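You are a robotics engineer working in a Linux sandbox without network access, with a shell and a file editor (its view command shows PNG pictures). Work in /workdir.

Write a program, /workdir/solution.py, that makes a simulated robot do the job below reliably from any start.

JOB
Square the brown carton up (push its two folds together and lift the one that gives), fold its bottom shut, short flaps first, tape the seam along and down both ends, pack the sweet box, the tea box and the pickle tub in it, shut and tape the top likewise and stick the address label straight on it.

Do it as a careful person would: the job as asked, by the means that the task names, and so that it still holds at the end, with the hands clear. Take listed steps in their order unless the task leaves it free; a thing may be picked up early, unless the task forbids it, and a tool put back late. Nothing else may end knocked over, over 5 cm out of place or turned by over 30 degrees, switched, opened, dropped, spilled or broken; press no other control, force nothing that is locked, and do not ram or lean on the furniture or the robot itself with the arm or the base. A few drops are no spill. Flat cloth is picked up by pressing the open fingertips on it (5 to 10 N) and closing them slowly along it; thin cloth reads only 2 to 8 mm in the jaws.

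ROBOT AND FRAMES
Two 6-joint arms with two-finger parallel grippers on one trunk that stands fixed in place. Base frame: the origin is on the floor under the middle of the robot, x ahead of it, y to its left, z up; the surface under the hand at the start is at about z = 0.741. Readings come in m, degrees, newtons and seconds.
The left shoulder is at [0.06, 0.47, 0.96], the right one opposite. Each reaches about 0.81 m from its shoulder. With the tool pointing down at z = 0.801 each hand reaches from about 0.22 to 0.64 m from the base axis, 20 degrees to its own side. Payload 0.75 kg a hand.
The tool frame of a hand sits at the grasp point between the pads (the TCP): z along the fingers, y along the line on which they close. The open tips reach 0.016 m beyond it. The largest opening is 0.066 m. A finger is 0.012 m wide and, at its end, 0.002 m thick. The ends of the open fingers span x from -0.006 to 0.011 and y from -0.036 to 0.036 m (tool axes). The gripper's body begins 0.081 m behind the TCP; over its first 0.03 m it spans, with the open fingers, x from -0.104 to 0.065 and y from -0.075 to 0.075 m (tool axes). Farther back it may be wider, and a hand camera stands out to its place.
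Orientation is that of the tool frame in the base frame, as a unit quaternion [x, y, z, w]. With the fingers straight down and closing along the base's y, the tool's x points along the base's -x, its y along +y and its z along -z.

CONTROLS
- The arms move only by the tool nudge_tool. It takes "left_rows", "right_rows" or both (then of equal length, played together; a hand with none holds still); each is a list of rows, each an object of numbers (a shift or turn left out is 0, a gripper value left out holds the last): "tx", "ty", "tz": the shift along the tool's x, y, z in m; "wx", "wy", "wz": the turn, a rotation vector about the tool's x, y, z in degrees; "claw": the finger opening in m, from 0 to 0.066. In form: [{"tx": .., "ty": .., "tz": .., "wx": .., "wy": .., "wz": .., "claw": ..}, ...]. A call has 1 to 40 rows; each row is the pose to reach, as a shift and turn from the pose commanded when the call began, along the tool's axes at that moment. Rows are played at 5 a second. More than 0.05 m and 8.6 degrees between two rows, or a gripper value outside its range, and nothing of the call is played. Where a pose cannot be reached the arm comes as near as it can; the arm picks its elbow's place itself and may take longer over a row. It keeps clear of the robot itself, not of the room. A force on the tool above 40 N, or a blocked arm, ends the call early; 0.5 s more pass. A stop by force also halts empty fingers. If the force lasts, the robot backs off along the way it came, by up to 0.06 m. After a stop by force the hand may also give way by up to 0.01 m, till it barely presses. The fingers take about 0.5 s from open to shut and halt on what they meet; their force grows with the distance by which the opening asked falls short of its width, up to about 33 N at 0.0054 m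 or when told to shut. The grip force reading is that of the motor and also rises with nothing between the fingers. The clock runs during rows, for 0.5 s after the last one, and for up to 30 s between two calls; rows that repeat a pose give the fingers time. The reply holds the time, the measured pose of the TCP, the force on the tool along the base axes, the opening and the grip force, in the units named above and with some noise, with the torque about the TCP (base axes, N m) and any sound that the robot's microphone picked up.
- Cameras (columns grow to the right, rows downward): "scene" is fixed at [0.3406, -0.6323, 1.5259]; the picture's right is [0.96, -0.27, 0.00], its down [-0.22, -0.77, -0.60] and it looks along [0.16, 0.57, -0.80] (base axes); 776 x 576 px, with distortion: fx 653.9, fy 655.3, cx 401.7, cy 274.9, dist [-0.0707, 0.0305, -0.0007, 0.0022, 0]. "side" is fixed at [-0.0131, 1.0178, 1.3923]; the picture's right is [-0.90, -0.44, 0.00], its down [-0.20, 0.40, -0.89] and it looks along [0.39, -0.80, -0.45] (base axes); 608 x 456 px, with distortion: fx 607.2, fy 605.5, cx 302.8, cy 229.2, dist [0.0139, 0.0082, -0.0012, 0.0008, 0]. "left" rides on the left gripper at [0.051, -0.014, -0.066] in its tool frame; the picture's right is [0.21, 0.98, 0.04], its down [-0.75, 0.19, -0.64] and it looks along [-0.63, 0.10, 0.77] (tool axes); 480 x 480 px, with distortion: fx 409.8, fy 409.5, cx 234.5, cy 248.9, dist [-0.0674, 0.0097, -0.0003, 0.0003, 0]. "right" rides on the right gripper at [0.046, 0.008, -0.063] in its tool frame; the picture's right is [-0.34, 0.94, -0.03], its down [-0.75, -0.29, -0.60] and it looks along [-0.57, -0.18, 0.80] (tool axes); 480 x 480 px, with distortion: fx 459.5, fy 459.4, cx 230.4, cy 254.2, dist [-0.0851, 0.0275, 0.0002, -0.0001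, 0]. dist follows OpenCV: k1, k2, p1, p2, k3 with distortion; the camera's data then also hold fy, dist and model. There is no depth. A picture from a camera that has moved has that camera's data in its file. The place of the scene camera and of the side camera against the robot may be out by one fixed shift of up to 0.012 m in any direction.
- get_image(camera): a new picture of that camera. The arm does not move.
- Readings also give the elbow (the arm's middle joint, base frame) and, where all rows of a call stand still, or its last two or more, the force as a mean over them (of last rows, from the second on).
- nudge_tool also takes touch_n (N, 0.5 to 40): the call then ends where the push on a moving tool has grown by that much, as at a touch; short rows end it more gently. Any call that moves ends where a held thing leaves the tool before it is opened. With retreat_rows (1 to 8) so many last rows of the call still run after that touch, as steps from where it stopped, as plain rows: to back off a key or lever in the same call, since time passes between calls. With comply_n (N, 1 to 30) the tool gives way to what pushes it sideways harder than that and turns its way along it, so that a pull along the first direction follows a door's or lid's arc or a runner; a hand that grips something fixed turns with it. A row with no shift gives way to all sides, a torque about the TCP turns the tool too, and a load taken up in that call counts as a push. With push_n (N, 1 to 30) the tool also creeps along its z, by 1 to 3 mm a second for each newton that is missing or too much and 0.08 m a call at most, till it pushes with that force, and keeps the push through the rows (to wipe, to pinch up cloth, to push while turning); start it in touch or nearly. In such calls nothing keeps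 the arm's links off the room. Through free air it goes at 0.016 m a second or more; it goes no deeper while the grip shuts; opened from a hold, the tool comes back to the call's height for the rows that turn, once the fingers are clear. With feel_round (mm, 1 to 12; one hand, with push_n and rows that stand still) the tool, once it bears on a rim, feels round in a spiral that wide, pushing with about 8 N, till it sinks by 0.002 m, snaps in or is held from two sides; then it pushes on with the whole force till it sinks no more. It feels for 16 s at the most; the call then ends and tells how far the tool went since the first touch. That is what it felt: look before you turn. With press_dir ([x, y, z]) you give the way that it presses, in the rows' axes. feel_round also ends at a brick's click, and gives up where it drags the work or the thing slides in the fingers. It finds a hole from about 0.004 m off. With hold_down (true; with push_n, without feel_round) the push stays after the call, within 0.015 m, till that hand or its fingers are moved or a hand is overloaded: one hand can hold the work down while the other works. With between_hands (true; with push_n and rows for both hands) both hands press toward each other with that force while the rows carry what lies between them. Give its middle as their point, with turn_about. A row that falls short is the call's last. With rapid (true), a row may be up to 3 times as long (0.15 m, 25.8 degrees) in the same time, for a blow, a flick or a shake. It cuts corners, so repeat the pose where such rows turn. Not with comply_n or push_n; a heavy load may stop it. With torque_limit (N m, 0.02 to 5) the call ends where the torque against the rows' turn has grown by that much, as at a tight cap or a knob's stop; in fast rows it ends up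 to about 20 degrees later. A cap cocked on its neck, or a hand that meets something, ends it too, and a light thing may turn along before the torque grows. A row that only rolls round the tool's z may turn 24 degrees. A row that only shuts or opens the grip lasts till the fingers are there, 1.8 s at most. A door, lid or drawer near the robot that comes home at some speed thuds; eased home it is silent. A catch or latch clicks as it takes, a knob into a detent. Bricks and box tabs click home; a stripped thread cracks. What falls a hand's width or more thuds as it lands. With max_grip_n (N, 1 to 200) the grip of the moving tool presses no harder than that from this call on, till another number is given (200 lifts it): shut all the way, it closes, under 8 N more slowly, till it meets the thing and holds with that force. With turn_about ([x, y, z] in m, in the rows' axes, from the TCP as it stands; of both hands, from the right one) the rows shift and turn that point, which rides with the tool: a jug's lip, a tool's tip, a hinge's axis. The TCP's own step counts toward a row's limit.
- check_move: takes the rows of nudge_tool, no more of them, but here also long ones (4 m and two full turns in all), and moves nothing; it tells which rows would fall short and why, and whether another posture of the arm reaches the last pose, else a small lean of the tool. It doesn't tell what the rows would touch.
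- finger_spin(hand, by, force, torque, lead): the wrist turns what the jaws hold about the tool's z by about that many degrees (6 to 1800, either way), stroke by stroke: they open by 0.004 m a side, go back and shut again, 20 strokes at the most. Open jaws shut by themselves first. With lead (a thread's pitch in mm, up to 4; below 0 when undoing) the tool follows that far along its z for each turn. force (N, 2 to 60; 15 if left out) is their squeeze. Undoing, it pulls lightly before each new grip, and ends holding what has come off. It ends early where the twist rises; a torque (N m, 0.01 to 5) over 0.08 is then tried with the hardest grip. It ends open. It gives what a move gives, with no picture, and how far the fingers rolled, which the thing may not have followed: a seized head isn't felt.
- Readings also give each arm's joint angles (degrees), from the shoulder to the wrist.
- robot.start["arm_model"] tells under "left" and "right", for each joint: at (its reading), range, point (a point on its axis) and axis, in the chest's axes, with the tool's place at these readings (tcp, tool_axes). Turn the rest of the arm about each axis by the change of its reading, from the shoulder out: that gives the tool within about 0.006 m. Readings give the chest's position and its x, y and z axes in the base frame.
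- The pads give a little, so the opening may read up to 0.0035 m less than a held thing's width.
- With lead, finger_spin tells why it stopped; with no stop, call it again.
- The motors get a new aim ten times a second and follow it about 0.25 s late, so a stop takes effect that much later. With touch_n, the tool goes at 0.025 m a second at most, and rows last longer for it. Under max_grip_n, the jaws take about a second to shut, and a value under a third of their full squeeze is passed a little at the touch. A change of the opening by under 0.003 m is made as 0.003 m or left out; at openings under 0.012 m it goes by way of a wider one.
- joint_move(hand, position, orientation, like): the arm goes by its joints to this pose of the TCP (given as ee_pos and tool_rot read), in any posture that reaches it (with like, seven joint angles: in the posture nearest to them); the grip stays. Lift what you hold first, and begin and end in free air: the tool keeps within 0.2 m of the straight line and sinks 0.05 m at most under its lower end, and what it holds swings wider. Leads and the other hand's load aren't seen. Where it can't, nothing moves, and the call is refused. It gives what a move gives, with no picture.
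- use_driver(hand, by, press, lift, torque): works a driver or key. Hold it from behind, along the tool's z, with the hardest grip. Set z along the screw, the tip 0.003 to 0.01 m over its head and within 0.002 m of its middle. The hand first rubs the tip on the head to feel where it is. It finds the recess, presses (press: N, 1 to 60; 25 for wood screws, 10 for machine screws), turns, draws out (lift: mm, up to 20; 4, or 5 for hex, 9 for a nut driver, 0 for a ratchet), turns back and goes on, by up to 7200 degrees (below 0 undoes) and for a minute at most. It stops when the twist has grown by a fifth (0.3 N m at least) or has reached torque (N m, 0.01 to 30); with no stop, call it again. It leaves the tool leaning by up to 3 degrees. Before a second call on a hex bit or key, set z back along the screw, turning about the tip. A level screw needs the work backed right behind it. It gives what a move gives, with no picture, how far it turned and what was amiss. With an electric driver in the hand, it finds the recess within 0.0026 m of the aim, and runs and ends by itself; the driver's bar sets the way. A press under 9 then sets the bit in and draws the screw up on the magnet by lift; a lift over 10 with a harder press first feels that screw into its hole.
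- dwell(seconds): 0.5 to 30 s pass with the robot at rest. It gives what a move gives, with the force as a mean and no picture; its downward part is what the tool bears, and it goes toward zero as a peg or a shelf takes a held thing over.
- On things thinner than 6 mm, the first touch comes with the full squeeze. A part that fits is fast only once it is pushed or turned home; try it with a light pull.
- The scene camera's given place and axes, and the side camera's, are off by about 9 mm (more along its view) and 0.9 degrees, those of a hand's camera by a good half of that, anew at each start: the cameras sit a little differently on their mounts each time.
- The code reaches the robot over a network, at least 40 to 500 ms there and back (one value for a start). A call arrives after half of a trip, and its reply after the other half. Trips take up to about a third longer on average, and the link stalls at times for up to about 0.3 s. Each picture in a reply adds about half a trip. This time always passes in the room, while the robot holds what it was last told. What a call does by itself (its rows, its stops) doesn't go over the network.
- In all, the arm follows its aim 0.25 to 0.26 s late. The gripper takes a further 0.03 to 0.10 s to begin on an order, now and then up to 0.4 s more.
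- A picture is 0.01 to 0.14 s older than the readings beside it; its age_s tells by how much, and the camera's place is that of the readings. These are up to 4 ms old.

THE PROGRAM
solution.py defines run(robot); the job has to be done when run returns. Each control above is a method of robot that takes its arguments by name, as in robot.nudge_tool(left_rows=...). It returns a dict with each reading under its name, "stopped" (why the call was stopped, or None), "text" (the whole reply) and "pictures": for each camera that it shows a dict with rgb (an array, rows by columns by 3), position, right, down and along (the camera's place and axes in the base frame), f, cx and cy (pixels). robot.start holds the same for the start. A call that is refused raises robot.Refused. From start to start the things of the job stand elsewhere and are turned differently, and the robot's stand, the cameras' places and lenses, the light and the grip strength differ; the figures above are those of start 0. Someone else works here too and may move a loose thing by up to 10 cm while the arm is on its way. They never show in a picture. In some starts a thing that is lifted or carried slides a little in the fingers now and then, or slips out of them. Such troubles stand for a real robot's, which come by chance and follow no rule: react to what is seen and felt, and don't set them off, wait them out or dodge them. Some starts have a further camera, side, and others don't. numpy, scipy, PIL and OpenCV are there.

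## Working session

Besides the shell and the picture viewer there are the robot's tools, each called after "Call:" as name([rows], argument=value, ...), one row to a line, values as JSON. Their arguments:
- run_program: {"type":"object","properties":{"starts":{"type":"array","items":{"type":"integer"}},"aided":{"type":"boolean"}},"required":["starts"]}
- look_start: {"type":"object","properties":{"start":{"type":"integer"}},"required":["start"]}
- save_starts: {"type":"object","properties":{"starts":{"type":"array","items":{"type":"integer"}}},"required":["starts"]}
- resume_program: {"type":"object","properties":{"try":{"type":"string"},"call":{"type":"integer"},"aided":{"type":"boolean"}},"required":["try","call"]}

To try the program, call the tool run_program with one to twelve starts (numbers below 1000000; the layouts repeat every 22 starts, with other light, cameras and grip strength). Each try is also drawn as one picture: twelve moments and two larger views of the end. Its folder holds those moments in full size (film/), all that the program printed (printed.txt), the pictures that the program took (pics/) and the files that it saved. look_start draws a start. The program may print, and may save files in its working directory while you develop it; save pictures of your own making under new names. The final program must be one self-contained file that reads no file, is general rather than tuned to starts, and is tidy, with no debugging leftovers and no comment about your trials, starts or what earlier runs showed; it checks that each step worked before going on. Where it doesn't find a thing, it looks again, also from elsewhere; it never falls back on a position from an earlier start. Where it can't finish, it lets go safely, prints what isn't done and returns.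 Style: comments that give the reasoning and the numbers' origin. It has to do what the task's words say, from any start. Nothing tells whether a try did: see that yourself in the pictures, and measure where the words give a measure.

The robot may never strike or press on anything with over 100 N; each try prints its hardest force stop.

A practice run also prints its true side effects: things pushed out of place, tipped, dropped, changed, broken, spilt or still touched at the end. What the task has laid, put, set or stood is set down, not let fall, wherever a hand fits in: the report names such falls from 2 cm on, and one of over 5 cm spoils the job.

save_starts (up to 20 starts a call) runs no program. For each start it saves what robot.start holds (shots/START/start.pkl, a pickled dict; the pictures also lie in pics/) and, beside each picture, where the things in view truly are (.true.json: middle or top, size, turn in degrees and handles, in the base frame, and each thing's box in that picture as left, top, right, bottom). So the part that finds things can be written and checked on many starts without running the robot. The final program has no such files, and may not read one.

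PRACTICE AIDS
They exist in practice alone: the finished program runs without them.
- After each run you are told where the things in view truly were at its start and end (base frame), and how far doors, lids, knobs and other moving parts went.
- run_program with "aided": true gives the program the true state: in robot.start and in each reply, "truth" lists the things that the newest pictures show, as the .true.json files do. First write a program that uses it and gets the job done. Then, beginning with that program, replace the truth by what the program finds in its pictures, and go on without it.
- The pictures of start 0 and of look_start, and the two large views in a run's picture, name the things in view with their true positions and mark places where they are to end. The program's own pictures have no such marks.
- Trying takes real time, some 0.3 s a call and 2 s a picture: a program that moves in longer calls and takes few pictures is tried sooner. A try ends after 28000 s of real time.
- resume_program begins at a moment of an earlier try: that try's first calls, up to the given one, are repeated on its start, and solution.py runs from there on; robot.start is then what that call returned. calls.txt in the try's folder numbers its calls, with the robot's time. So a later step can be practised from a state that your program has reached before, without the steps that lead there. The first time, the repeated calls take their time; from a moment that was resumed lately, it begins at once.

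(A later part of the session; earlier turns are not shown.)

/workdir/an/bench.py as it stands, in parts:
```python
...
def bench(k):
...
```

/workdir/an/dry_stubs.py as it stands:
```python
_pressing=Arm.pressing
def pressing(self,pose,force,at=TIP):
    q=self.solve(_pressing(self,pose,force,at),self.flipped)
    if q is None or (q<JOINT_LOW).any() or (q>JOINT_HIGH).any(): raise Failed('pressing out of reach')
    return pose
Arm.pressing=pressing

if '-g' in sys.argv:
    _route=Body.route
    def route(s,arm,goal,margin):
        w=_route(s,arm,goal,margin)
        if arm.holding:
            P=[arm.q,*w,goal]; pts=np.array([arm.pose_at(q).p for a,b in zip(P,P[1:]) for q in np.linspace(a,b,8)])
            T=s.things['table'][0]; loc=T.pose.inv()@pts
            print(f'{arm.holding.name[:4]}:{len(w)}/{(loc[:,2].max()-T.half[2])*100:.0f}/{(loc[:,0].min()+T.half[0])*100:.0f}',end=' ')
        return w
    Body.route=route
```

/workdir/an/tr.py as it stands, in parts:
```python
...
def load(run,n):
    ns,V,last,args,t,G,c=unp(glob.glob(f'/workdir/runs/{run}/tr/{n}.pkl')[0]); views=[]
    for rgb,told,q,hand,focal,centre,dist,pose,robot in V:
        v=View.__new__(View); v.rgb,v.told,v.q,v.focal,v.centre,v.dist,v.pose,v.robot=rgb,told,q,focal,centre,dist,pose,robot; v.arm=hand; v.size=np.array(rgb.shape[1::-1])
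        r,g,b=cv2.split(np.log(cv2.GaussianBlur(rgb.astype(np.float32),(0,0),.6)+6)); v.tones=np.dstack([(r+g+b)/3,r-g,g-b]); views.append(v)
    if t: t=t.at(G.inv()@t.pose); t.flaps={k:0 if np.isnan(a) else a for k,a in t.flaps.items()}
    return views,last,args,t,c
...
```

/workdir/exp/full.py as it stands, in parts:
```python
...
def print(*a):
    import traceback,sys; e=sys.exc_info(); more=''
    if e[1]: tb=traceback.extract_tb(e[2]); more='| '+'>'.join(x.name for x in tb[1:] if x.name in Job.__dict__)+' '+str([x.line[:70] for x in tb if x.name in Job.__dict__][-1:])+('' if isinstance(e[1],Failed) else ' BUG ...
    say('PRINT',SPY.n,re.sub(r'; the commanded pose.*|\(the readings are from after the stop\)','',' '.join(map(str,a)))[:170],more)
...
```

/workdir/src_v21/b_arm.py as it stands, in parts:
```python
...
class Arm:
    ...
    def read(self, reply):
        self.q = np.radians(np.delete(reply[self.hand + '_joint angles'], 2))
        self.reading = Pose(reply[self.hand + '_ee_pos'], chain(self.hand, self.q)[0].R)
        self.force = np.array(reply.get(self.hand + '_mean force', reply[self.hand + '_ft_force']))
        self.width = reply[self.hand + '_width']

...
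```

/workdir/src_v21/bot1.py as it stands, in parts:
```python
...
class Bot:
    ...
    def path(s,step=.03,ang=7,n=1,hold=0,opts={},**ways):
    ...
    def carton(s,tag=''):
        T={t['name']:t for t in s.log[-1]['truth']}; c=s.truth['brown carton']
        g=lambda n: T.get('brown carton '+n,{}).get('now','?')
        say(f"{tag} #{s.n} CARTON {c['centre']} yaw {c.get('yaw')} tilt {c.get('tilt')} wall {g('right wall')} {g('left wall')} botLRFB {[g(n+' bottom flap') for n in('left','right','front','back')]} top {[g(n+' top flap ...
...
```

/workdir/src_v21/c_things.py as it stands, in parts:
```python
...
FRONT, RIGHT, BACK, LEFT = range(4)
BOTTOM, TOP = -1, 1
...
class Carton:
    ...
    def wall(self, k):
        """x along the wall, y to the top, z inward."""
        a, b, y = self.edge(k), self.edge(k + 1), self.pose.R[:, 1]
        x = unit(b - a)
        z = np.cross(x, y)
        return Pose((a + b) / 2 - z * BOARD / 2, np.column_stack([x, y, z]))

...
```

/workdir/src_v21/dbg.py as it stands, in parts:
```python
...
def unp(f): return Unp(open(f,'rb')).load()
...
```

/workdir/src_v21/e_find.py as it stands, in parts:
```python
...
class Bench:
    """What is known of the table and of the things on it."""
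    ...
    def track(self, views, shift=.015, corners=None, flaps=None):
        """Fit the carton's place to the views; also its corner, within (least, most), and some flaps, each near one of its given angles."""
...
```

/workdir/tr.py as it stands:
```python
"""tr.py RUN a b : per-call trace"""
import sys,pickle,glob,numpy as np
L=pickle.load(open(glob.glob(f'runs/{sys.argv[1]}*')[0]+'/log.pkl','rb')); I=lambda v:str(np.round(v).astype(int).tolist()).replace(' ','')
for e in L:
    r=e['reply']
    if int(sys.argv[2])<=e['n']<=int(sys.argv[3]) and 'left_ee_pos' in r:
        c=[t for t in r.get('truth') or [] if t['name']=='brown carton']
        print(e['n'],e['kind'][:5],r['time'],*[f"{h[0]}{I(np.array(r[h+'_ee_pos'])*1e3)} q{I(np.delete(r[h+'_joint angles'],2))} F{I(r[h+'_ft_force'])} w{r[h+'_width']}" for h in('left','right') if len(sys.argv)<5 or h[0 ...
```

```bash
cd /workdir && cp final_v21.py solution.py && sed -n 225,430p src/h_job.py
```

```text
        def dips():
            return [dip for dip in PACKING_DIPS if body.can(taking(good, good.pose, 'left', dip, LEANS)) and body.can(packing(lid, good, place, [dip]))]

        body, bench, arm, lid = self.body, self.bench, self.left, self.bench.carton.lid
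        if bench.carton.covers(good.pose.p):
            return
        if not dips():
            self.clear(good)
        if not place:
            self.part_packets(good)
        dip = body.choose(packing(lid, good, place, dips() or PACKING_DIPS), alone=True)[2]
        self.take(good, arm, dip)
        (high, over, low), _ = body.begin(packing(lid, good, place, [dip]))
        body.move(arm, over, step=.018)
        self.set_down(arm, low)
        good.pose = low @ good_hold(good, dip).inv()
        body.move(arm, [low.back(.025), over, high], step=.015)
        if not bench.packed(good):
            raise Missed(f'the {good.name} is not to be seen in the carton')

    # -------------------------------------------------------------------- squaring up

    def drag(self):
        body, bench, flat = self.body, self.bench, self.bench.carton
        ways = {arm: body.begin(dragging(flat, self.plan.flat, arm.hand))[0] for arm in body.arms}
        body.move_both({arm: [way[1], arm.pressing(way[1], -10 * UP)] for arm, way in ways.items()}, step=.012)
        # Near its shoulder an arm is stiff, and pushing outward it wedges itself. So the hands go by the height that they have felt.
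        ways = {arm: [lifted(pose, np.clip(arm.pose.p[2] - way[1].p[2], -.005, .006)) for pose in way] for arm, way in ways.items()}
        body.move_both({arm: [arm.pressing(b, 5 * unit(b.p - a.p + 1e-6) - 11 * UP) for a, b in zip(way[1:-2], way[2:-1])]
                        for arm, way in ways.items()}, step=.012)
        body.move_both({arm: way[-2:] for arm, way in ways.items()})
        bench.enter_carton(flat.at(sliding(flat, self.plan.flat)[-1]))
        bench.watch([self.right], .03, corners=(2, 40) if flat.corner > GIVEN else None)

    def squeeze(self, higher):
        """Push the folds together and lift the right one.

        It gives only if the push passes between the two layers; 4 mm above or below, it clamps them
        shut. So the right hand first feels for the table, and takes its height from there.
        """
        body, left, right, flat = self.body, self.left, self.right, self.bench.carton
        along = flat.pose.R[:, 0]
        (_, before, *arc), tip = body.begin(popping(flat))
        (_, stop), = body.begin(stopping(flat))
        ground = lifted(before, self.bench.height - min((before @ corner)[2] for corner in (FRONT_TIP, REAR_TIP)))
        body.move_both({left: [lifted(stop, .008)], right: [lifted(ground, .008)]})
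        body.settle(left, right)
        body.move_both({left: [left.pressing(stop, -10 * UP)], right: [right.pressing(ground, -8 * UP)]}, step=.008)
        higher += np.clip(right.pose.p[2] - ground.p[2], -.004, .005)
        body.move(right, lifted(before, higher))
        pushes = [push * unit(flat.edge(0) - pose @ tip) for pose, (_, push) in zip(arc, GIVING)]
        with suppress(Stopped):
            body.creep(right, lifted(arc[0], higher).shifted(-.01 * along), 4)
            body.move_both({right: [right.pressing(lifted(pose, higher), push, tip) for pose, push in zip(arc, pushes)],
                            left: [left.pressing(stop, -.6 * level(push) - 10 * UP) for push in pushes]}, step=.007)
        body.move_both({right: [right.pose, right.pose.shifted(.05 * along - .02 * UP)], left: [left.pose] * 2}, step=.01)
        body.move_both({right: [right.aim.shifted(.02 * along + .06 * UP)], left: [left.aim.shifted(.06 * UP - .015 * along)]})
        left.idle = right.idle = True

    def open_carton(self):
        """Drag the carton to where it can be squeezed, and squeeze it till it gives. If it slides off meanwhile, it is dragged back."""
        def handy(flat):
            if flat.corner > GIVEN:
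                return any(self.body.can(lifting(flat, self.plan.bend)) for lifting in (raising, rearing))
            return lies_at(flat, self.plan.flat)

        heights = [-.002, -.0035, 0, -.002, .002]
        while True:
            for _ in range(2):
                if not handy(self.bench.carton):
                    self.drag()
            if self.bench.carton.corner > GIVEN:
                return
            if not heights:
                raise Failed('the carton does not give')
            self.squeeze(heights.pop(0))
            self.look_again()

    def grip_card(self, arm):
        if self.body.grip(arm, 0.) < .0015:
            raise Failed('the carton is not in the jaws')

    def rear(self):
        """The lower finger lifts the fold while the jaws close. They squeeze the tube flat, but it opens again when they let go."""
        body, right, spot = self.body, self.right, self.plan.bend
        (_, before, take, pinch, *way, low, away), = body.begin(rearing(self.bench.carton, spot))
        body.move(right, [before, take], step=.015)
        body.play({right: [take.toward(pinch, t) for t in np.linspace(0, 1, 8)]}, {right: np.linspace(.036, .014, 8)})
        self.grip_card(right)
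        body.move(right, way, step=.015, turn=6, rest=3)
        body.move(right, low, step=.006)
        self.bench.enter_carton(bent(lifted(spot, -.006), OPENED))
        body.play({right: [low] * 10}, {right: np.linspace(.012, .046, 10)})
        body.move(right, away, step=.012)
        self.bench.watch(body.arms, .03, corners=(4, 30))

    def square(self):
        """Stand the tube up, bend it past square since the creases spring back, and fold in a short flap that keeps it square."""
        body, bench, right, spot = self.body, self.bench, self.right, self.plan.bend
        if not bench.carton.stands:
            self.open_carton()
            body.park(self.left)
            if not body.can(raising(bench.carton, spot)):
                self.rear()
        corner = bench.carton.corner if bench.carton.stands else OPENED
        if corner > SQUARISH and bench.carton.flaps[LEFT, BOTTOM] > CREASED:
            return
        way, hold = body.begin(raising(bench.carton, spot, corner))
        body.move(right, way[1:3])
        self.grip_card(right)
        body.move(right, way[3:11], rest=3)
        body.move(right, way[11], step=.008)
        bench.enter_carton(bent(spot, corner))
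        if corner < SQUARISH and not any(self.bend(hold) for _ in range(3)):
            raise Failed('the tube does not stay open')
        # The first look is needed too, since the jaws draw the tube a little their way as they shut.
        for _ in range(3):
            if self.creased([self.left]):
                break
            self.crease()
        body.grip(right, .03)
        body.move(right, lifted(right.aim.back(.03), .012))
        if not self.creased(body.arms):
            raise Failed('the first short flap does not stay in')

    def creased(self, arms):
        """Find the tube, and see whether its first short flap leans in. In doubt, it counts as upright."""
        corner = self.bench.carton.corner
        return self.bench.watch(arms, corners=(corner - 10, corner + 10), flaps={(LEFT, BOTTOM): (0, 18, 34, 50)}).flaps[LEFT, BOTTOM] > CREASED

    def bend(self, hold):
        body, bench, left, right, spot = self.body, self.bench, self.left, self.right, self.plan.bend
        first = bench.enter_carton(bent(spot, bench.carton.corner))
        body.move(right, first.flap(BACK, BOTTOM) @ hold, step=.012)
        _, manner = body.begin(bending(spot, first.corner))
        for corners, gap in ((np.linspace(first.corner, OVERBENT, 12), 0), (np.linspace(150, 75, 6), .025)):
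            tubes = [bent(spot, corner) for corner in corners]
            body.move_both({left: [pushing_wall(tube, *manner, gap) for tube in tubes],
                            right: [tube.flap(BACK, BOTTOM) @ hold for tube in tubes]}, step=.015)
        body.move(left, left.aim.back(.04))
        # The tube has turned in the jaws, so they let it settle on the table and take it anew.
        tube = bench.enter_carton(bent(lifted(spot, -.006), 84))
        body.move(right, lifted(tube.flap(BACK, BOTTOM) @ hold, -.003))
        body.grip(right, .024)
        tube = bench.watch([left], .03, corners=(12, 92))
        body.move(right, tube.flap(BACK, BOTTOM) @ hold, step=.008)
        self.grip_card(right)
        return tube.corner > SQUARISH

    def crease(self):
        body, bench, left, right, tube = self.body, self.bench, self.left, self.right, self.bench.carton
        square, hold = tube.at(tube.wall(BACK) @ Carton(Pose(), 90.).wall(BACK).inv(), 90.), right.aim
        lid = placed(square.lid.p, azimuth(square.pose.R[:, 0]))
        way, = body.begin(creasing(lid))
        body.settle(left)
        self.fold(left, way[1:], [.8 * folding_force(lid, -EX, f, .058) for f in FOLD], hold, 0)
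        body.move_both({left: [way[-1].shifted(lid.R @ [-.07, 0, .07])], right: [hold]})
        square.flaps[LEFT, BOTTOM] = DOWN - SPRING
        bench.enter_carton(square)

    def set_in_place(self, spot):
        body, stages = self.body, self.plan.passage(self.bench.carton, spot)
        move = carrying(stages)
        arm = getattr(self, move.hand)
        (_, take, *way, away), = body.begin(move)
        body.move(arm, take, step=.015)
        self.grip_card(arm)
        body.move(arm, way, step=.015, turn=6)
        body.grip(arm, .03)
        body.move(arm, away)
        self.bench.enter_carton(stages[-1])

    # -------------------------------------------------------------------- shutting

    def note_flaps(self, *angles):
        """Note the angles of the upper flaps: near and far short, far and near long."""
        carton = self.bench.carton
        carton.flaps.update(zip(carton.upper_flaps, angles))
        self.bench.enter_carton(carton)

    def watch_flaps(self, arms, *angles):
        """Look at the standing carton. Gives its lid and the angles of its upper flaps.

        Each angle is given as a number where it is known, and else as a list of those that are likely.
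        """
        self.note_flaps(*(np.ravel(angle)[0] for angle in angles))
        keys = self.bench.carton.upper_flaps
        unsure = {key: angle for key, angle in zip(keys, angles) if np.ndim(angle)}
        # Shut bottom flaps keep the carton square.
        square = all(self.bench.carton.flaps[k, BOTTOM] == DOWN for k in range(4))
        carton = self.bench.watch(arms, corners=(90, 90) if square else (80, 96), flaps=unsure)
        return carton.lid, [carton.flaps[key] for key in keys]

    def fold(self, arm, way, forces, hold, down, tip=TIP):
        """One hand folds a flap while the other, at `hold`, presses the carton down and takes up the sideways push."""
        other = self.body.other(arm)
        self.body.move_both({arm: [arm.pressing(pose, force, tip) for pose, force in zip(way, forces)],
                             other: [other.pressing(hold, -down * UP - .75 * level(force)) for force in forces]}, step=.008)

    def sink(self, arm, height):
        """Press springy flaps harder or less hard, till the hand stands at that height."""
        for _ in range(4):
            if abs(arm.pose.p[2] - height) > .004:
                self.body.move(arm, lifted(arm.aim, np.clip(height - arm.pose.p[2], -.01, .01)), step=.005, rest=2)

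    def shut(self):
```

```bash
cd /workdir && cat mk.sh dryall.sh; cat exp/full.py; cat an/retrack2.py; ls runs | tail -60; wc src/*
```

```text
if [ $1 = full ]; then X=; else X=exp/$1.py; fi
cat src/[a-z]_*.py src/dbg.py exp/full.py $X > solution.py
[ -n "$4" ] && echo "PRE='''$4'''" >> solution.py
if [ -n "$2" ]; then D=$(ls -d runs/$2 2>/dev/null || ls -d runs/$2*); if [ -f $D/ck/$3.pkl ]; then cp $D/ck/$3.pkl resume.pkl; else cp $D/ck_$3.pkl resume.pkl && grep "CK $3 " $D/log.txt; fi; fi
python3 -m py_compile solution.py
# sh dryall.sh "flags" layouts...
F=$1; shift; rm -f /tmp/dry_*.txt
echo $@ | tr ' ' '\n' | xargs -P2 -I{} sh -c "./py an/dry.py {} $F > /tmp/dry_{}.txt 2>&1"
for k in $@; do cat /tmp/dry_$k.txt | cut -c1-330; done

MAKE=Job
STOP=None; PRE=''
def truth_carton(T):
    T={n[13:]:t for n,t in T.items() if n.startswith('brown carton')}; N=('front','right','back','left')
    w=next((90+f*(T[f'{n} wall']['now']-90) for n,f in(('left',1),('right',1),('back',-1)) if f'{n} wall' in T),None)
    if w is None: return None
    c=Carton(Pose(),w); A=[];B=[]
    for k,n in enumerate(N):
        t=T.get(n+' wall' if k else '')
        if t: A.append(c.wall(k).p); B.append(t['centre'])
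        for e,en in((-1,'bottom'),(1,'top')):
            t=T.get(f'{n} {en} flap'); c.flaps[k,e]=t['now'] if t else np.nan
            if t: A.append(c.flap_box(k,e).pose.p); B.append(t['centre'])
    A,B=np.array(A),np.array(B); R=Rotation.align_vectors(B-B.mean(0),A-A.mean(0))[0].as_matrix()
    c.pose=Pose(B.mean(0)-R@A.mean(0),R); return c
def merged(views):
    T={}
    for v in views: T.update(v.truth)
    return T
_picture=Sight.picture
def picture(self,arm=None):
    v=_picture(self,arm); v.n=SPY.n; v.truth=dict(SPY.now); return v
Sight.picture=picture
def gauge(): return getattr(JOB,'G',Pose())
SHARES=[]
_polish=polish
def polish(*a,**k):
    r=_polish(*a,**k); SHARES.append(r[1]); return r
_track=Bench.track
def track(self,views,shift=.015,corners=None,flaps=None):
    SHARES.clear(); last=self.carton; t0=time.time(); c=_track(self,views,shift,corners,flaps); t=truth_carton(merged(views))
    os.makedirs('tr',exist_ok=True); pickle.dump(([v.n for v in views],[(v.rgb,v.told,v.q,v.arm and v.arm.hand,v.focal,v.centre,v.dist,v.pose,v.robot) for v in views],last,(shift,corners,flaps),t,gauge(),c),open(f'tr/{SPY.n}.pkl','wb'))
    s=f'track #{SPY.n} v{len(views)} {time.time()-t0:.0f}s share {max(SHARES+[0]):.2f}'
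    if c: s+=f' moved {I((c.middle-last.middle)*1e3)} {wrap(azimuth(c.pose.R[:,0])-azimuth(last.pose.R[:,0]),180):.0f} corner {c.corner:.0f} flaps {I([c.flaps[k] for k in flaps or {}])}'
    if t:
        e=c or last; e=e.at(gauge()@e.pose); up=abs(e.pose.R[2,1])>.5
        s+=f' | ERR {I((e.middle-t.middle)*1e3)} {wrap(azimuth(e.pose.R[:,0])-azimuth(t.pose.R[:,0]),180):.1f} true corner {t.corner:.0f} tilt {np.degrees(np.arccos(min(1,abs(t.pose.R[2,1 if up else 2])))):.0f} flaps '+str([round(t.flaps[t.facing(-e.wall(k[0]).R[:,2])],0) for k in flaps or {}]).replace('.0','').replace(' ','')
    say(s); return c
Bench.track=track
def report(tag,thing,views,ok):
    t=merged(views).get({'tape gun':'red tape gun'}.get(thing.name,thing.name)); s=f'{tag} #{SPY.n} {thing.name} {ok}'
    if t and ok and hasattr(JOB,'G'):
        p=gauge()@thing.pose; s+=f' ERR {I((p.p-t["centre"])[:2]*1e3)} {wrap(azimuth(p.R[:,0])-t["yaw"]-90*(thing.name=="address label"),thing.period):.0f}'
        if norm((p.p-t["centre"])[:2])<.004 and (thing.period<90 or abs(wrap(azimuth(p.R[:,0])-t["yaw"]-90*(thing.name=="address label"),thing.period))<3): return ok
    if hasattr(JOB,'G') or not ok: say(s)
    return ok
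_spot=Bench.spot; Bench.spot=lambda s,thing,views,bar=0:_spot(s,thing,views,1) if bar else report('spot',thing,views,_spot(s,thing,views))
_confirm=Bench.confirm; Bench.confirm=lambda s,thing,view:report('confirm',thing,[view],_confirm(s,thing,view))
def main(job):
    steps=job.steps()+[('tidying up',job.tidy_up)]; exec(PRE,globals(),dict(job=job,body=job.body,bench=job.bench,left=job.left,right=job.right))
    for k in range(getattr(job,'k',0),STOP or len(steps)):
        job.k=k; checkpoint(job,f's{k}'); say('--',steps[k][0])
        if not job.accomplish(*steps[k]): say('EXC gave up'); break
        if k==0:
            t=truth_carton(SPY.T)
            if t: job.G=t.pose@job.bench.carton.pose.inv(); say('gauge',I((job.G@job.bench.carton.middle-job.bench.carton.middle)*1e3),round(azimuth(job.G.R[:,0]),1))
            class V: truth=SPY.T
            for g in(*job.bench.goods,job.bench.gun,job.bench.label): report('survey',g,[V],True)
        if k==1: job.plan.swept=[]; say(' '.join(f'{n} {I([*s.p[:2]*1e3,azimuth(s.R[:,0])])}' for n,s in vars(job.plan).items() if isinstance(s,Pose)))
_bare=Bench.shows_bare
def shows_bare(s,views,normal,spots):
    v=_bare(s,views,normal,spots)
    if v: say('bare',SPY.n,len(views),I(normal),'False')
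    return v
Bench.shows_bare=shows_bare
_roller=Bench.find_roller
def find_roller(s,view,guess):
    v=_roller(s,view,guess); say('roller',SPY.n,I(guess*1e3),'False' if v is None else I((v-guess)*1e3)); return v
Bench.find_roller=find_roller
def print(*a):
    import traceback,sys; e=sys.exc_info(); more=''
    if e[1]: tb=traceback.extract_tb(e[2]); more='| '+'>'.join(x.name for x in tb[1:] if x.name in Job.__dict__)+' '+str([x.line[:70] for x in tb if x.name in Job.__dict__][-1:])+('' if isinstance(e[1],Failed) else ' BUG '+repr(e[1])+tb[-1].line)
    say('PRINT',SPY.n,re.sub(r'; the commanded pose.*|\(the readings are from after the stop\)','',' '.join(map(str,a)))[:170],more)
Carton.facing=lambda s,d:(min(range(4),key=lambda k:s.wall(k).R[:,2]@d),s.upper)
Job.label_manner=None; Job.slip=np.zeros(3)
_share=Sight.share
def share(s,view,colour,points):
    v=_share(s,view,colour,points); say('share',SPY.n,colour,round(v,2),view.sees(points).sum(),len(points),'False' if v<.6 else ''); return v
Sight.share=share
_packed=Bench.packed
def packed(s,good):
    v=_packed(s,good); say('packed',SPY.n,good.name,v); return v
Bench.packed=packed
"""redo the tracker calls with flaps; print the wrong ones"""
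import dev
from dev import *
exec(open('an/tr.py').read().split('def draw')[0].split('from dev import *')[1])
class B: things={}
R=[]
for d in sorted(sum((glob.glob('runs/'+a) for a in sys.argv[2:]),[]))[int(sys.argv[1])::2]:
    run=d[5:]
    try: J=unp(f'runs/{run}/ck_s2.pkl')[2]
    except Exception: continue
    body=B(); body.casts={(k.hand if k else None):v for k,v in (getattr(J.body,'casts',None) or J.bench.sight.casts).items()}
    for n in sorted(int(os.path.basename(f)[:-4]) for f in glob.glob(f'runs/{run}/tr/*.pkl')):
        views,last,args,t,c0=load(run,n)
        if not t or not args[2] or args[0]>.031: continue
        raw=unp(f'runs/{run}/tr/{n}.pkl')[4]
        for v in views: v.body=body
        b=Bench.__new__(Bench); b.body=body; b.carton=last; t0=time.time(); c=b.track(views,*args); dt=time.time()-t0
        if not c or not c0:
            if c or c0: print(run,n,'old',bool(c0),'new',bool(c))
            continue
        tr=np.array([raw.flaps[(min(range(4),key=lambda k:t.wall(k).R[:,2]@-c.wall(key[0]).R[:,2]),t.upper)] for key in args[2]])
        e=[np.nan_to_num(np.abs([q.flaps[k] for k in args[2]]-tr)).max() for q in(c0,c)]; p=[norm((q.middle-t.middle)[:2])*1e3 for q in(c0,c)]
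        R.append(e+p+[dt])
        if max(e)>8 or p[1]>p[0]+2: print(run,n,I(np.nan_to_num(tr,nan=999)),'prior',I([v[0] for v in args[2].values()]),'old',I([c0.flaps[k] for k in args[2]]),'new',I([c.flaps[k] for k in args[2]]),I(p),flush=True)
print(len(R),np.mean(R,0),np.max(R,0))
093_start307
093_start308
093_start309
093_start310
093_start311
094_start304
094_start305
094_start306
095_start304
095_start305
095_start306
095_start312
095_start313
095_start314
095_start315
095_start316
095_start317
095_start318
095_start319
095_start320
096_start317
097_start316
097_start330
097_start331
097_start332
097_start333
097_start335
097_start337
097_start338
097_start340
097_start345
097_start350
097_start360
098_start360
099_start361
099_start363
099_start364
099_start365
099_start366
099_start368
099_start369
099_start371
099_start376
099_start378
099_start380
099_start382
100_start400
100_start401
100_start402
100_start403
100_start404
100_start405
100_start406
100_start407
100_start408
100_start409
100_start410
100_start411
101_start404
102_start404
   313   1676  11488 src/a_geom.py
   353   2265  18108 src/b_arm.py
   122    442   6893 src/bot1.py
   186   1089   7580 src/c_things.py
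    16     64    912 src/cal0.py
   318   2318  17748 src/d_sight.py
   129    545   7870 src/dbg.py
   379   2923  22953 src/e_find.py
   458   3868  25934 src/f_moves.py
   157    958   8360 src/g_plan.py
   852   4779  44438 src/h_job.py
    43    138   2213 src/kin.py
  3326  21065 174497 total
```

```bash
cd /workdir && grep -n "def watch" -A28 src/e_find.py; grep -n "def track" -A48 src/e_find.py; grep -n "def polish" -A50 src/*.py | cut -d- -f3- | head -80; grep -n "CREASED\|^SQUARISH\|^SPRING\|^DOWN\|SPRING =" src/[a-h]_*.py
```

```text
220:    def watch(self, arms, shift=.015, corners=None, flaps=None):
221-        """Find the carton with the scene camera and those of the given arms; failing that, from other sides and farther round."""
222-        for distance, swerve, dip in ((.36, 0, 55), (.42, 30, 50), (.5, -20, 60)):
223-            views = []
224-            for arm in arms:
225-                with suppress(NoRoom):
226-                    views.append(self.sight.look(arm, self.carton.middle + .02 * UP, distance, swerve, dip))
227-            if self.track(views + self.sight.overview(), shift, corners, flaps):
228-                return self.carton
229-            shift = min(4 * shift, .11)
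230-        raise Failed('the carton is not to be seen as it should be')
231-
232-    def shows_bare(self, views, normal, spots):
233-        """Whether one of the spots, in the lid's axes, looks like the card beside it in each view. Tape is yellower, or it shines."""
234-        lid = self.carton.lid
235-        rows, seen = [lid @ (spots + EY * y) for y in (0, -.05, .05)], [np.full(len(spots), np.nan)]
236-        for view in views:
237-            if unit(view.pose.p - rows[0].mean(0)) @ lid.R @ normal > .2:
238-                on, *beside = (self.sight.tones(view, row) for row in rows)
239-                yellower, lighter = np.fmax(*((on - card)[:, 1:].sum(1) for card in beside)), np.fmin(*((on - card)[:, 0] for card in beside))
240-                seen.append(np.fmax(yellower + np.maximum(lighter, 0), lighter / 2))
241-        # Bare card varies by up to 0.05; tape gives 0.6, and still 0.12 where a sheen cancels its colour.
242-        return (np.fmax.reduce(seen) < .09).any()
243-
244-    def taped(self):
245-        """Whether no bare spot is to be seen along the seam or down its ends, if need be from a second side."""
246-        faces, views = [(UP, block(np.linspace(-.09, .09, 13), (0,), (BOARD / 2 + .001,)))], []
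247-        faces += [(end * EX, block((end * (END + .001),), (0,), (-.013, -.02, -.027, -.034))) for end in (-1, 1)]
248-        for distance, turn, dip in ((.3, 0, 42), (.24, -25, 58)):
185:    def track(self, views, shift=.015, corners=None, flaps=None):
186-        """Fit the carton's place to the views; also its corner, within (least, most), and some flaps, each near one of its given angles."""
187-        last, flaps = self.carton, flaps or {}
188-        unsure = [4 + list(last.flaps).index(key) for key in flaps]
189-        sure = [k for k in range(12) if k not in unsure]
190-
191-        def carton_at(x):
192-            carton = last.at(last.pose, x[3])
193-            carton.pose = carton.pose.shifted(level(last.middle - carton.middle)).turned(UP, x[2], last.middle).shifted([x[0], x[1], x[4]])
194-            carton.flaps.update(zip(flaps, x[5:]))
195-            return carton
196-
197-        def shape(x):
198-            return carton_at(x).boxes()
199-
200-        def ranked(seeds, spans, count, only):
201-            return [x for x, _ in sorted((search(views, shape, x, spans, count, only=only) for x in seeds), key=lambda found: -found[1])]
202-
203-        def refined(x, only):
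204-            x = ranked([x], .35 * spans, 7, only)[0]
205-            for k, angles in enumerate(flaps.values()):
206-                swing, turns = np.eye(len(x))[5 + k], np.add.outer(angles, np.arange(-8, 9, 2) - angles[0]).ravel()
207-                # A flap that is seen edge on gives no evidence, so the first angle holds unless another is clearly better.
208-                x = x + swing * max(turns, key=lambda turn: flap_score(views, shape(x + swing * turn), unsure[k]) - min(.3 * abs(turn), 5))
209-            return polish(views, shape, x, [*spans[:4], .002] + [5] * len(flaps), reaches=(5, 3, 2))[:2]
210-
211-        low, high = corners or (last.corner, last.corner)
212-        x = np.array([0, 0, 0, (low + high) / 2, 0, *(angles[0] for angles in flaps.values())])
213-        spans = np.array([.016, .016, 7, min(8, (high - low) / 2), 0] + [0] * len(flaps))
214-        n = int(np.ceil(shift / .016))
215-        seeds = around(x, spans, [n, n, min(n, 3), int((high - low) / 16.1) + 1] + [1] * (len(x) - 4))
216-        x, share = max((refined(x, only) for only in [None] + [sure] * bool(flaps) for x in ranked(seeds, spans, 7, only)[:3]), key=lambda fit: fit[1])
217-        # The right place finds about half of the edges; a wrong one up to a quarter, by chance.
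218-        return self.enter_carton(carton_at(x)) if share > .3 else None
219-
220-    def watch(self, arms, shift=.015, corners=None, flaps=None):
221-        """Find the carton with the scene camera and those of the given arms; failing that, from other sides and farther round."""
222-        for distance, swerve, dip in ((.36, 0, 55), (.42, 30, 50), (.5, -20, 60)):
223-            views = []
224-            for arm in arms:
225-                with suppress(NoRoom):
226-                    views.append(self.sight.look(arm, self.carton.middle + .02 * UP, distance, swerve, dip))
227-            if self.track(views + self.sight.overview(), shift, corners, flaps):
228-                return self.carton
229-            shift = min(4 * shift, .11)
230-        raise Failed('the carton is not to be seen as it should be')
231-
232-    def shows_bare(self, views, normal, spots):
233-        """Whether one of the spots, in the lid's axes, looks like the card beside it in each view. Tape is yellower, or it shines."""
src/d_sight.py:186:def polish(views, shape, x, spans, looks=warm, only=None, reaches=(7, 4, 2)):
    """Fit shape's numbers to the nearest edges. Gives them, the share of the pieces that were found, and the pieces."""
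    x, spans = np.array(x, float), np.array(spans, float)
    steps = np.diag(spans)[spans > 0]
    for reach in reaches:
        plates = shape(x)
        edges = [Edges(view, plates, reach, looks, only).match() for view in views]

        def misses(change):
            moved = shape(x + change @ steps)
            return np.concatenate([e.misses(moved) for e in edges] + [change * 2])

        x = x + least_squares(misses, np.zeros(len(steps)), loss='cauchy', f_scale=reach / 3, max_nfev=8).x @ steps
    plates = shape(x)
    found = np.concatenate([e.hits(plates) for e in edges])
    return x, float(found.sum() / (len(found) + 8)), edges


BEARINGS = np.array([heading(a)[:2] for a in range(0, 360, 12)])


def fit_outline(sightings, corners, faint, x, doubt, blinds):
    """Fit x so that corners(x) fill the convex outline of the pixels in each (view, pixels).

    The thing may be larger where its first `faint` corners lie, and where the picture's border, the robot or
    one of the boxes `blinds` may cut the outline. Gives x, and for each outline its usual miss (m) and its uncut share.
    """
    x, doubt, measures = np.array(x, float), np.array(doubt), []
    first = corners(x)
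    for view, pixels in sightings:
        reach = pixels @ BEARINGS.T
        beyond = view.ground(pixels[reach.argmax(0)] + 3 * BEARINGS, first[:, 2].mean())
        measures.append((view, reach.max(0) + .5, view.sees(beyond, blinds), norm(first.mean(0) - view.pose.p) / view.focal[0]))

    def misses(change):
        points, parts = corners(x + change * doubt), []
        for view, reach, whole, _ in measures:
            over = view.pixels(points) @ BEARINGS.T - reach
            parts.append(np.minimum(over.max(0), 0) + whole * (.9 * np.maximum(over[faint:].max(0), 0) + .1 * np.maximum(over.max(0), 0)))
        return np.concatenate(parts + [3 * change])

    change = np.zeros(len(x))
    for scale in (10, 1.5):
        change = least_squares(misses, change, bounds=(-3, 3), loss='cauchy' if scale < 2 else 'soft_l1', f_scale=scale, max_nfev=25).x
    whole = np.array([m[2] for m in measures])
    metres = np.abs(misses(change)[:-len(x)]).reshape(whole.shape) * [m[3:] for m in measures]
    return x + change * doubt, (np.minimum(metres, .006).sum(1) + .004) / ((metres > 0).sum(1) + 1), whole.mean(1)


CARD_TONE = np.array([0, .19, .27])         # the carton's colour against white paper

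src/f_moves.py:69:SQUARISH = 58.          # from this corner on, a short flap goes in between the long ones
src/f_moves.py:70:CREASED = 14.           # and leaning in by so much, it keeps the tube square
src/f_moves.py:155:DOWN = 90.                  # a shut flap's angle
src/f_moves.py:157:SPRING = 42.                # degrees by which a crease springs back
src/h_job.py:330:        if corner > SQUARISH and bench.carton.flaps[LEFT, BOTTOM] > CREASED:
src/h_job.py:353:        return self.bench.watch(arms, corners=(corner - 10, corner + 10), flaps={(LEFT, BOTTOM): (0, 18, 34, 50)}).flaps[LEFT, BOTTOM] > CREASED
src/h_job.py:453:        if rests[0] < CREASED:
```

```bash
cd /workdir && sed -n 1,110p src/h_job.py; cat an/tr.py | head -30
```

```text
# ======================================================================== the job

class Job:
    def __init__(self, robot):
        self.body = Body(robot)
        self.bench = Bench(self.body)
        self.plan = Plan(self.bench)
        self.left, self.right = self.body.arms
        self.gun_shift = Pose()         # how far the robot has moved the tape gun from where it lay
        self.folding = True             # whether the upper short flaps may have been bent
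        self.tacked = False             # whether tape holds the upper flaps down
        self.slip = np.zeros(3)         # how far the gun's roller has slid in the hand, in the gun's axes
        self.label_manner = None        # how the hand has taken the label

    def steps(self):
        """What is to be done, in order."""
        (sweets, tea, tub), plan = self.bench.goods, self.plan
        return [('finding the things', self.bench.survey), ('planning where to work', self.prepare), ('making room', self.clear),
                ('opening the carton', self.open_carton), ('squaring it up', self.square), ('setting it in place', lambda: self.set_in_place(plan.bottom)),
                ('shutting the bottom', self.shut), ('taping the bottom', self.tape), ('seeing that there is still room', self.clear),
                ('turning the carton over', self.turn_over), ('spreading its top flaps', self.splay),
                ('packing the sweet box', lambda: self.pack(sweets, 1)), ('packing the tea box', lambda: self.pack(tea, -1)),
                ('packing the pickle tub', lambda: self.pack(tub, 0)), ('setting it in place again', lambda: self.set_in_place(plan.top)),
                ('shutting the top', self.shut), ('taping the top', self.tape), ('sticking the label on', self.stick_label)]

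    def work(self):
        undone = [name for name, _ in itertools.dropwhile(lambda step: self.accomplish(*step), self.steps())]
        if self.bench.gun.pose and not self.accomplish('tidying up', self.tidy_up):
            undone.append('tidying up')
        print('Not done: ' + ', '.join(undone) if undone else 'The carton is packed, taped and labelled.')

    def accomplish(self, name, step):
        """Whether the step gets done. If it fails, for whatever reason, it is begun anew from the state that it has left."""
        for attempt in range(4):
            try:
                if attempt and self.bench.carton:
                    self.look_again()
                step()
                return True
            except Exception as trouble:
                print(f'Trouble with {name}: {trouble}')
                self.let_go()
        return False

    def let_go(self):
        """Draw both hands out of the work, put back what they carry and park them."""
        arms = sorted(self.body.arms, key=lambda arm: bool(arm.holding))
        for arm in arms[::-1]:
            if not arm.idle:
                self.withdraw(arm)
        for arm in arms:
            with suppress(Failed):
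                if arm.holding and arm.holding.home:
                    self.put_back(arm)
                self.body.park(arm)

    def look_again(self):
        """Find the carton in whatever shape it may have by now."""
        bench, arms, carton = self.bench, self.body.arms, self.bench.carton
        if not carton.stands:
            if bench.watch(arms, .03, corners=(2, 40)).corner < GIVEN:
                bench.carton.corner = FLAT.corner
        elif self.tacked:
            bench.watch(arms, .03)
        else:
            short = np.arange(4, 85, 16) if self.folding else ()
            flaps = {key: [min(carton.flaps[key], DOWN - SPRING), *angles]
                     for key, angles in zip(carton.upper_flaps[::-1], [AJAR] * 2 + [short] * 2)}
            bench.watch(arms, .03, corners=(90, 90) if carton.upper == TOP else (12, 96), flaps=flaps)

    def prepare(self):
        self.persist(self.bench.gun, self.right, self.ready_gun)
        self.plan.make()

    def approach(self, thing, move):
        """Go to the second pose of the move that `move()` gives for the thing's place. Gives the move's poses.

        Someone may move the thing while the hand is on its way, so it looks from both poses.
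        """
        bench, body, stayed = self.bench, self.body, False
        for _ in range(5):
            before, arm = thing.pose, getattr(self, move().hand)
            way, = body.begin(move())
            sure = bench.confirm(thing, bench.sight.picture(arm)) or stayed
            if sure and norm(thing.pose.p - before.p) < .012:
                way = [thing.pose @ before.inv() @ pose for pose in way]
                body.move(arm, way[1], step=.018)
                if sure := stayed or bench.lies_still(thing, bench.sight.picture(arm)):
                    return way
                body.move(arm, way[0])
            if not sure:
                bench.seek(thing, arm)
            stayed = not sure and norm(thing.pose.p - before.p) < .012
        raise Failed(f'the {thing.name} is not where it seems to be')

    def grasp(self, arm, thing, hold, width, **options):
        """Go the last of the way to the hold and shut the jaws, which should then stand that wide."""
        body = self.body
        body.settle(arm)
        with suppress(Stopped):
            body.move(arm, hold, step=.012)
        if norm(arm.pose.p - hold.p) > .009:
            raise Missed(f'the fingers came down on the {thing.name}')
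        body.settle(arm)
        if abs(body.grip(arm, 0., **options) - width) > .2 * width:
            raise Missed(f'the jaws missed the {thing.name}')
        arm.carry(thing)

"""./py an/tr.py RUN N.. : tracker calls, fitted (red) and true (green)"""
from dev import *
def load(run,n):
    ns,V,last,args,t,G,c=unp(glob.glob(f'/workdir/runs/{run}/tr/{n}.pkl')[0]); views=[]
    for rgb,told,q,hand,focal,centre,dist,pose,robot in V:
        v=View.__new__(View); v.rgb,v.told,v.q,v.focal,v.centre,v.dist,v.pose,v.robot=rgb,told,q,focal,centre,dist,pose,robot; v.arm=hand; v.size=np.array(rgb.shape[1::-1])
        r,g,b=cv2.split(np.log(cv2.GaussianBlur(rgb.astype(np.float32),(0,0),.6)+6)); v.tones=np.dstack([(r+g+b)/3,r-g,g-b]); views.append(v)
    if t: t=t.at(G.inv()@t.pose); t.flaps={k:0 if np.isnan(a) else a for k,a in t.flaps.items()}
    return views,last,args,t,c
def draw(v,cs,crop=True):
    im=cv2.resize(v.rgb,None,fx=2,fy=2); P=[]
    for c,col in cs:
        if c is None: continue
        B=c.boxes()
        for b in B:
            pts=np.concatenate([b.pose@(np.linspace(p,q,25)*b.half) for p,q in(((-1,-1,-1),(1,-1,-1)),((1,-1,-1),(1,1,-1)),((1,1,-1),(-1,1,-1)),((-1,1,-1),(-1,-1,-1)))]); P.append(v.pixels(pts)*2)
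            if col:
                for x,y in v.pixels(pts[v.sees(pts,B)])*2+.5: cv2.circle(im,(int(x),int(y)),1,col,-1)
    P=np.concatenate(P); lo=np.maximum(P.min(0)-40,0).astype(int); hi=(P.max(0)+40).astype(int)
    return im[lo[1]:hi[1],lo[0]:hi[0]] if crop else im
if __name__=='__main__':
    ims=[]
    for n in sys.argv[2:]:
        views,last,args,t,c=load(sys.argv[1],n); ims+=[draw(v,[(t,(0,255,0)),(c or last,(255,0,0))]) for v in views]
    mont(ims,min(len(ims),4) if len(ims)!=6 else 3,420)
```

```bash
cd /workdir && cat > an/creased.py <<'E'
import dev
from dev import *
exec(open('an/tr.py').read().split('def draw')[0].split('from dev import *')[1])
class B: things={}
for d in sorted(sum((glob.glob('runs/'+a) for a in sys.argv[2:]),[]))[int(sys.argv[1])::2]:
    run=d[5:]
    try: J=unp(f'runs/{run}/ck_s2.pkl')[2]
    except Exception: continue
    body=B(); body.casts={(k.hand if k else None):v for k,v in (getattr(J.body,'casts',None) or J.bench.sight.casts).items()}
    out=[]
    for n in sorted(int(os.path.basename(f)[:-4]) for f in glob.glob(f'runs/{run}/tr/*.pkl')):
        try: views,last,args,t,c0=load(run,n)
        except Exception: continue
        if not t or not c0: continue
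        after=list(args[2] or {})==[(LEFT,BOTTOM)] and args[2][LEFT,BOTTOM][0]==50
        before=args[1]==(12,92)
        if not (after or before): continue
        for v in views: v.body=body
        b=Bench.__new__(Bench); b.body=body; b.carton=c0 if before else last
        k=b.carton.corner
        c=b.track(views,.015,(k-10,k+10),{(LEFT,BOTTOM):(0,18,34,50)})
        key=(min(range(4),key=lambda k:t.wall(k).R[:,2]@-c0.wall(LEFT).R[:,2]),t.upper)
        out.append(f"{'b' if before else 'a'}{len(views)} true {t.corner:.0f}/{t.flaps[key]:.0f} "+(f"got {c.corner:.0f}/{c.flaps[LEFT,BOTTOM]:.0f}" if c else 'none'))
    print(run,' | '.join(out),flush=True)
E
(./py an/creased.py 0 '09[2-6]_*' '10[12]_*' > /tmp/c0.txt 2>&1 &) ; timeout 560 ./py an/creased.py 1 '09[2-6]_*' '10[12]_*' > /tmp/c1.txt 2>&1; sleep 10; cat /tmp/c0.txt /tmp/c1.txt
```

```text
092_start153 b2 true 85/0 got 84/-1 | a2 true 88/52 got 88/54 | a3 true 88/52 got 88/54
092_start212 b2 true 79/-1 got 78/0 | a2 true 90/53 got 89/55 | a3 true 90/53 got 90/54
092_start214 b2 true 75/-1 got 75/0 | a2 true 87/52 got 87/54 | a3 true 87/52 got 88/54
092_start216 b2 true 78/-1 got 78/0 | a2 true 90/52 got 89/53 | a3 true 90/52 got 90/54
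092_start218 b2 true 85/-1 got 85/-2 | a2 true 87/52 got 87/55 | a3 true 87/52 got 88/61
092_start220 b2 true 74/-0 got 74/-3 | a2 true 88/53 got 88/55 | a3 true 88/53 got 88/54
094_start304 b2 true 81/-1 got 80/-3 | a2 true 88/51 got 87/50 | a3 true 87/51 got 87/53
094_start306 
095_start305 b2 true 77/-0 got 76/0 | a2 true 87/52 got 86/55 | a3 true 87/52 got 87/55
095_start312 b2 true 74/-1 got 74/-3 | a2 true 87/53 got 87/56 | a3 true 87/53 got 87/55
095_start314 b2 true 83/0 got 82/1 | a2 true 88/52 got 86/53 | a3 true 88/52 got 87/54
095_start316 b2 true 72/-0 got 73/0 | a2 true 92/3 got 92/2 | a2 true 89/52 got 88/52 | a3 true 89/52 got 89/53
095_start318 b2 true 82/-1 got 80/3 | a2 true 88/52 got 88/54 | a3 true 88/52 got 88/52
095_start320 b2 true 82/0 got 81/3 | a2 true 88/52 got 88/54 | a3 true 87/52 got 88/54
092_start204 b2 true 78/-1 got 78/3 | a2 true 90/53 got 89/53 | a3 true 89/53 got 88/55
092_start213 b2 true 73/-1 got 72/-2 | a2 true 88/52 got 87/52 | a3 true 88/52 got 89/52
092_start215 b2 true 85/0 got 84/-0 | a2 true 89/53 got 89/50 | a3 true 89/53 got 89/55
092_start217 b2 true 81/-0 got 80/-0 | a2 true 88/53 got 88/54 | a3 true 88/53 got 88/54
092_start219 b2 true 78/-1 got 78/-2 | a2 true 88/52 got 87/53 | a3 true 88/52 got 88/53
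092_start221 b2 true 87/0 got 85/-0 | a2 true 89/54 got 89/56 | a3 true 89/54 got 90/56
094_start305 b2 true 79/-0 got 79/0 | a2 true 87/53 got 86/54 | a3 true 87/53 got 87/54
095_start304 b2 true 78/-0 got 77/-2 | a2 true 90/50 got 89/49 | a3 true 90/50 got 90/53
095_start306 b2 true 79/-1 got 77/5 | a2 true 111/2 got 103/1 | a2 true 100/2 got 99/2 | a2 true 94/38 got 93/40 | a3 true 94/38 got 95/39
095_start313 b2 true 82/0 got 81/1 | a2 true 88/52 got 87/54 | a3 true 88/52 got 88/55
095_start315 b2 true 81/0 got 80/-1 | a2 true 88/52 got 88/56 | a3 true 88/52 got 88/53
095_start317 b2 true 80/-1 got 80/0 | a2 true 87/54 got 87/56 | a3 true 87/54 got 87/55
095_start319 b2 true 76/0 got 76/-4 | a2 true 89/53 got 89/54 | a3 true 89/53 got 89/55
```

```bash
cd /workdir && timeout 550 sh dryall.sh "-r" 0 8; rm -f resume.pkl; sh mk.sh full; echo "STOP=6" >> solution.py; tail -3 solution.py
```

```text
0 FAIL 4 squaring it up Failed('the first short flap does not stay in') square ["raise Failed('the first short flap does not stay in')"]
8 FAIL 4 squaring it up Failed('the first short flap does not stay in') square ["raise Failed('the first short flap does not stay in')"]
    v=_packed(s,good); say('packed',SPY.n,good.name,v); return v
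Bench.packed=packed
STOP=6
```

```bash
cd /workdir && cat an/dry.py
```

```text
"""kinematic dry run of the whole job on layouts, perception stubbed: ./py an/dry.py 0 1 2"""
import dev
from dev import *
from an.bench import bench
import traceback

class Mock:
    class Refused(Exception): pass
    def __init__(s):
        s.start=shot(0); s.q={h:np.radians(np.delete(s.start[h+'_joint angles'],2)) for h in SIDE}; s.w={h:OPEN for h in SIDE}; s.t=1; s.n=0; s.shut={h:0 for h in SIDE}
    def reply(s):
        r=dict(time=round(s.t,1),stopped=None,text='time:',pictures={},heard='snap' if any(f.f_code.co_name=='end_strip' and 'higher' in f.f_locals for f,_ in traceback.walk_stack(sys._getframe())) else 'rip'); s.n+=1
        for h in SIDE:
            q=getattr(s.body,h).aim_q
            r.update({h+'_joint angles':np.insert(np.degrees(q),2,0),h+'_ee_pos':chain(h,q)[0].p,h+'_ft_force':[0,0,15],h+'_width':max(s.w[h],s.shut[h])})
        return r
    def nudge_tool(s,**k):
        for h in SIDE:
            o=last=chain(h,s.q[h])[0]
            for r in k.get(h+'_rows',[]):
                v=np.array([r[x] for x in ROW_KEYS]); p=o@Pose(v[:3],from_vec(np.radians(v[3:])))
                if 'claw' in r:
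                    s.w[h]=r['claw']; s.shut[h]=0
                    if r['claw']==0:
                        f=sys._getframe()
                        while f.f_code.co_name in('nudge_tool','play','move','grip','grip_card'): f=f.f_back
                        n=f.f_code.co_name; s.shut[h]=f.f_locals['width'] if n=='grasp' else 0 if n in('begin','wring','shut_long') else .0034
                assert norm(p.p-last.p)<.05 and p.angle_to(last)<8.6,('row too long',norm(p.p-last.p),p.angle_to(last)); last=p
                q=inverse(h,p,s.q[h][4]<0); s.q[h]=s.q[h] if q is None else q
        s.t+=.8+.2*len(k.get('left_rows') or k['right_rows']); return s.reply()
    def joint_move(s,hand,position,orientation,like):
        s.q[hand]=inverse(hand,Pose(position,Rotation.from_quat(orientation).as_matrix()),like[5]<0); s.t+=2.5; return s.reply()
    def dwell(s,seconds): s.t+=seconds; return s.reply()
def track(self,views,shift=.015,corners=None,flaps=None):
    last=self.carton; c=last.at(last.pose,(84 if corners==(12,92) else np.mean(corners)) if corners else None)
    if corners and corners[0]>30: c.pose=c.pose.shifted(level(last.middle-c.middle))
    c.flaps.update({k:v[0] for k,v in (flaps or {}).items()})
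    return self.enter_carton(c)
Bench.track=track; Sight.picture=lambda *a:None; _t=Bench.taped
BARE=[]
Bench.shows_bare=lambda *a:bool(BARE and BARE.pop()); Bench.find_roller=lambda s,v,g:g+([0,.008,-.01] if '-r' in sys.argv else 0)
_tape=Job.tape
def tape(s): BARE[:]=[1,1]*('-r' in sys.argv); _tape(s)
Job.tape=tape; Sight.share=lambda *a:1; Bench.patches=lambda s,g,*a:[(0,0,g.pose.p)]; Job.tacked=False; Job.slip=np.zeros(3); Job.label_manner=None; Bench.confirm=lambda *a:True; Bench.spot=lambda *a:True; Bench.survey=lambda s:None; Sight.picture=lambda *a:None; Sight.overview=lambda *a:[]
exec(open('/workdir/an/dry_stubs.py').read())
def dry(k):
    b,B=bench(k); R=b.robot=Mock(); R.body=b; job=Job.__new__(Job); job.body=b; job.bench=B; job.left,job.right=b.arms; job.plan=Plan(B)
    out=[]; t0=time.time(); f=f'/tmp/plan{k}.pkl'
    try:
        for j,(name,step) in enumerate(job.steps()):
            t=R.t
            if j==1 and '-c' in sys.argv and os.path.exists(f):
                job.plan.__dict__.update(unp(f))
            else: step()
            if j==1: pickle.dump({a:v for a,v in job.plan.__dict__.items() if a not in('bench','body','swept')},open(f,'wb'))
            out.append(f'{R.t-t:.0f}')
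        print(k,'OK',' '.join(f'{n} {I([*s.p[:2]*1e3,azimuth(s.R[:,0])])}' for n,s in vars(job.plan).items() if isinstance(s,Pose)),f'| t={R.t:.0f} n={R.n} cpu={time.time()-t0:.0f}',flush=True)
    except Exception as e:
        tb=[x for x in traceback.extract_tb(e.__traceback__)][1:]; L=dev._src.split('\n')
        print(k,'FAIL',j,name,repr(e),'>'.join(x.name for x in tb if x.name in Job.__dict__),[L[x.lineno-1].strip()[:110] for x in tb if x.filename=='src' and x.name in Job.__dict__][-1:] if isinstance(e,Failed) else L[tb[-1].lineno-1],flush=True)
    return job
if __name__=='__main__':
    for k in [int(a) for a in sys.argv[1:] if a[0]!='-']: dry(k)
```

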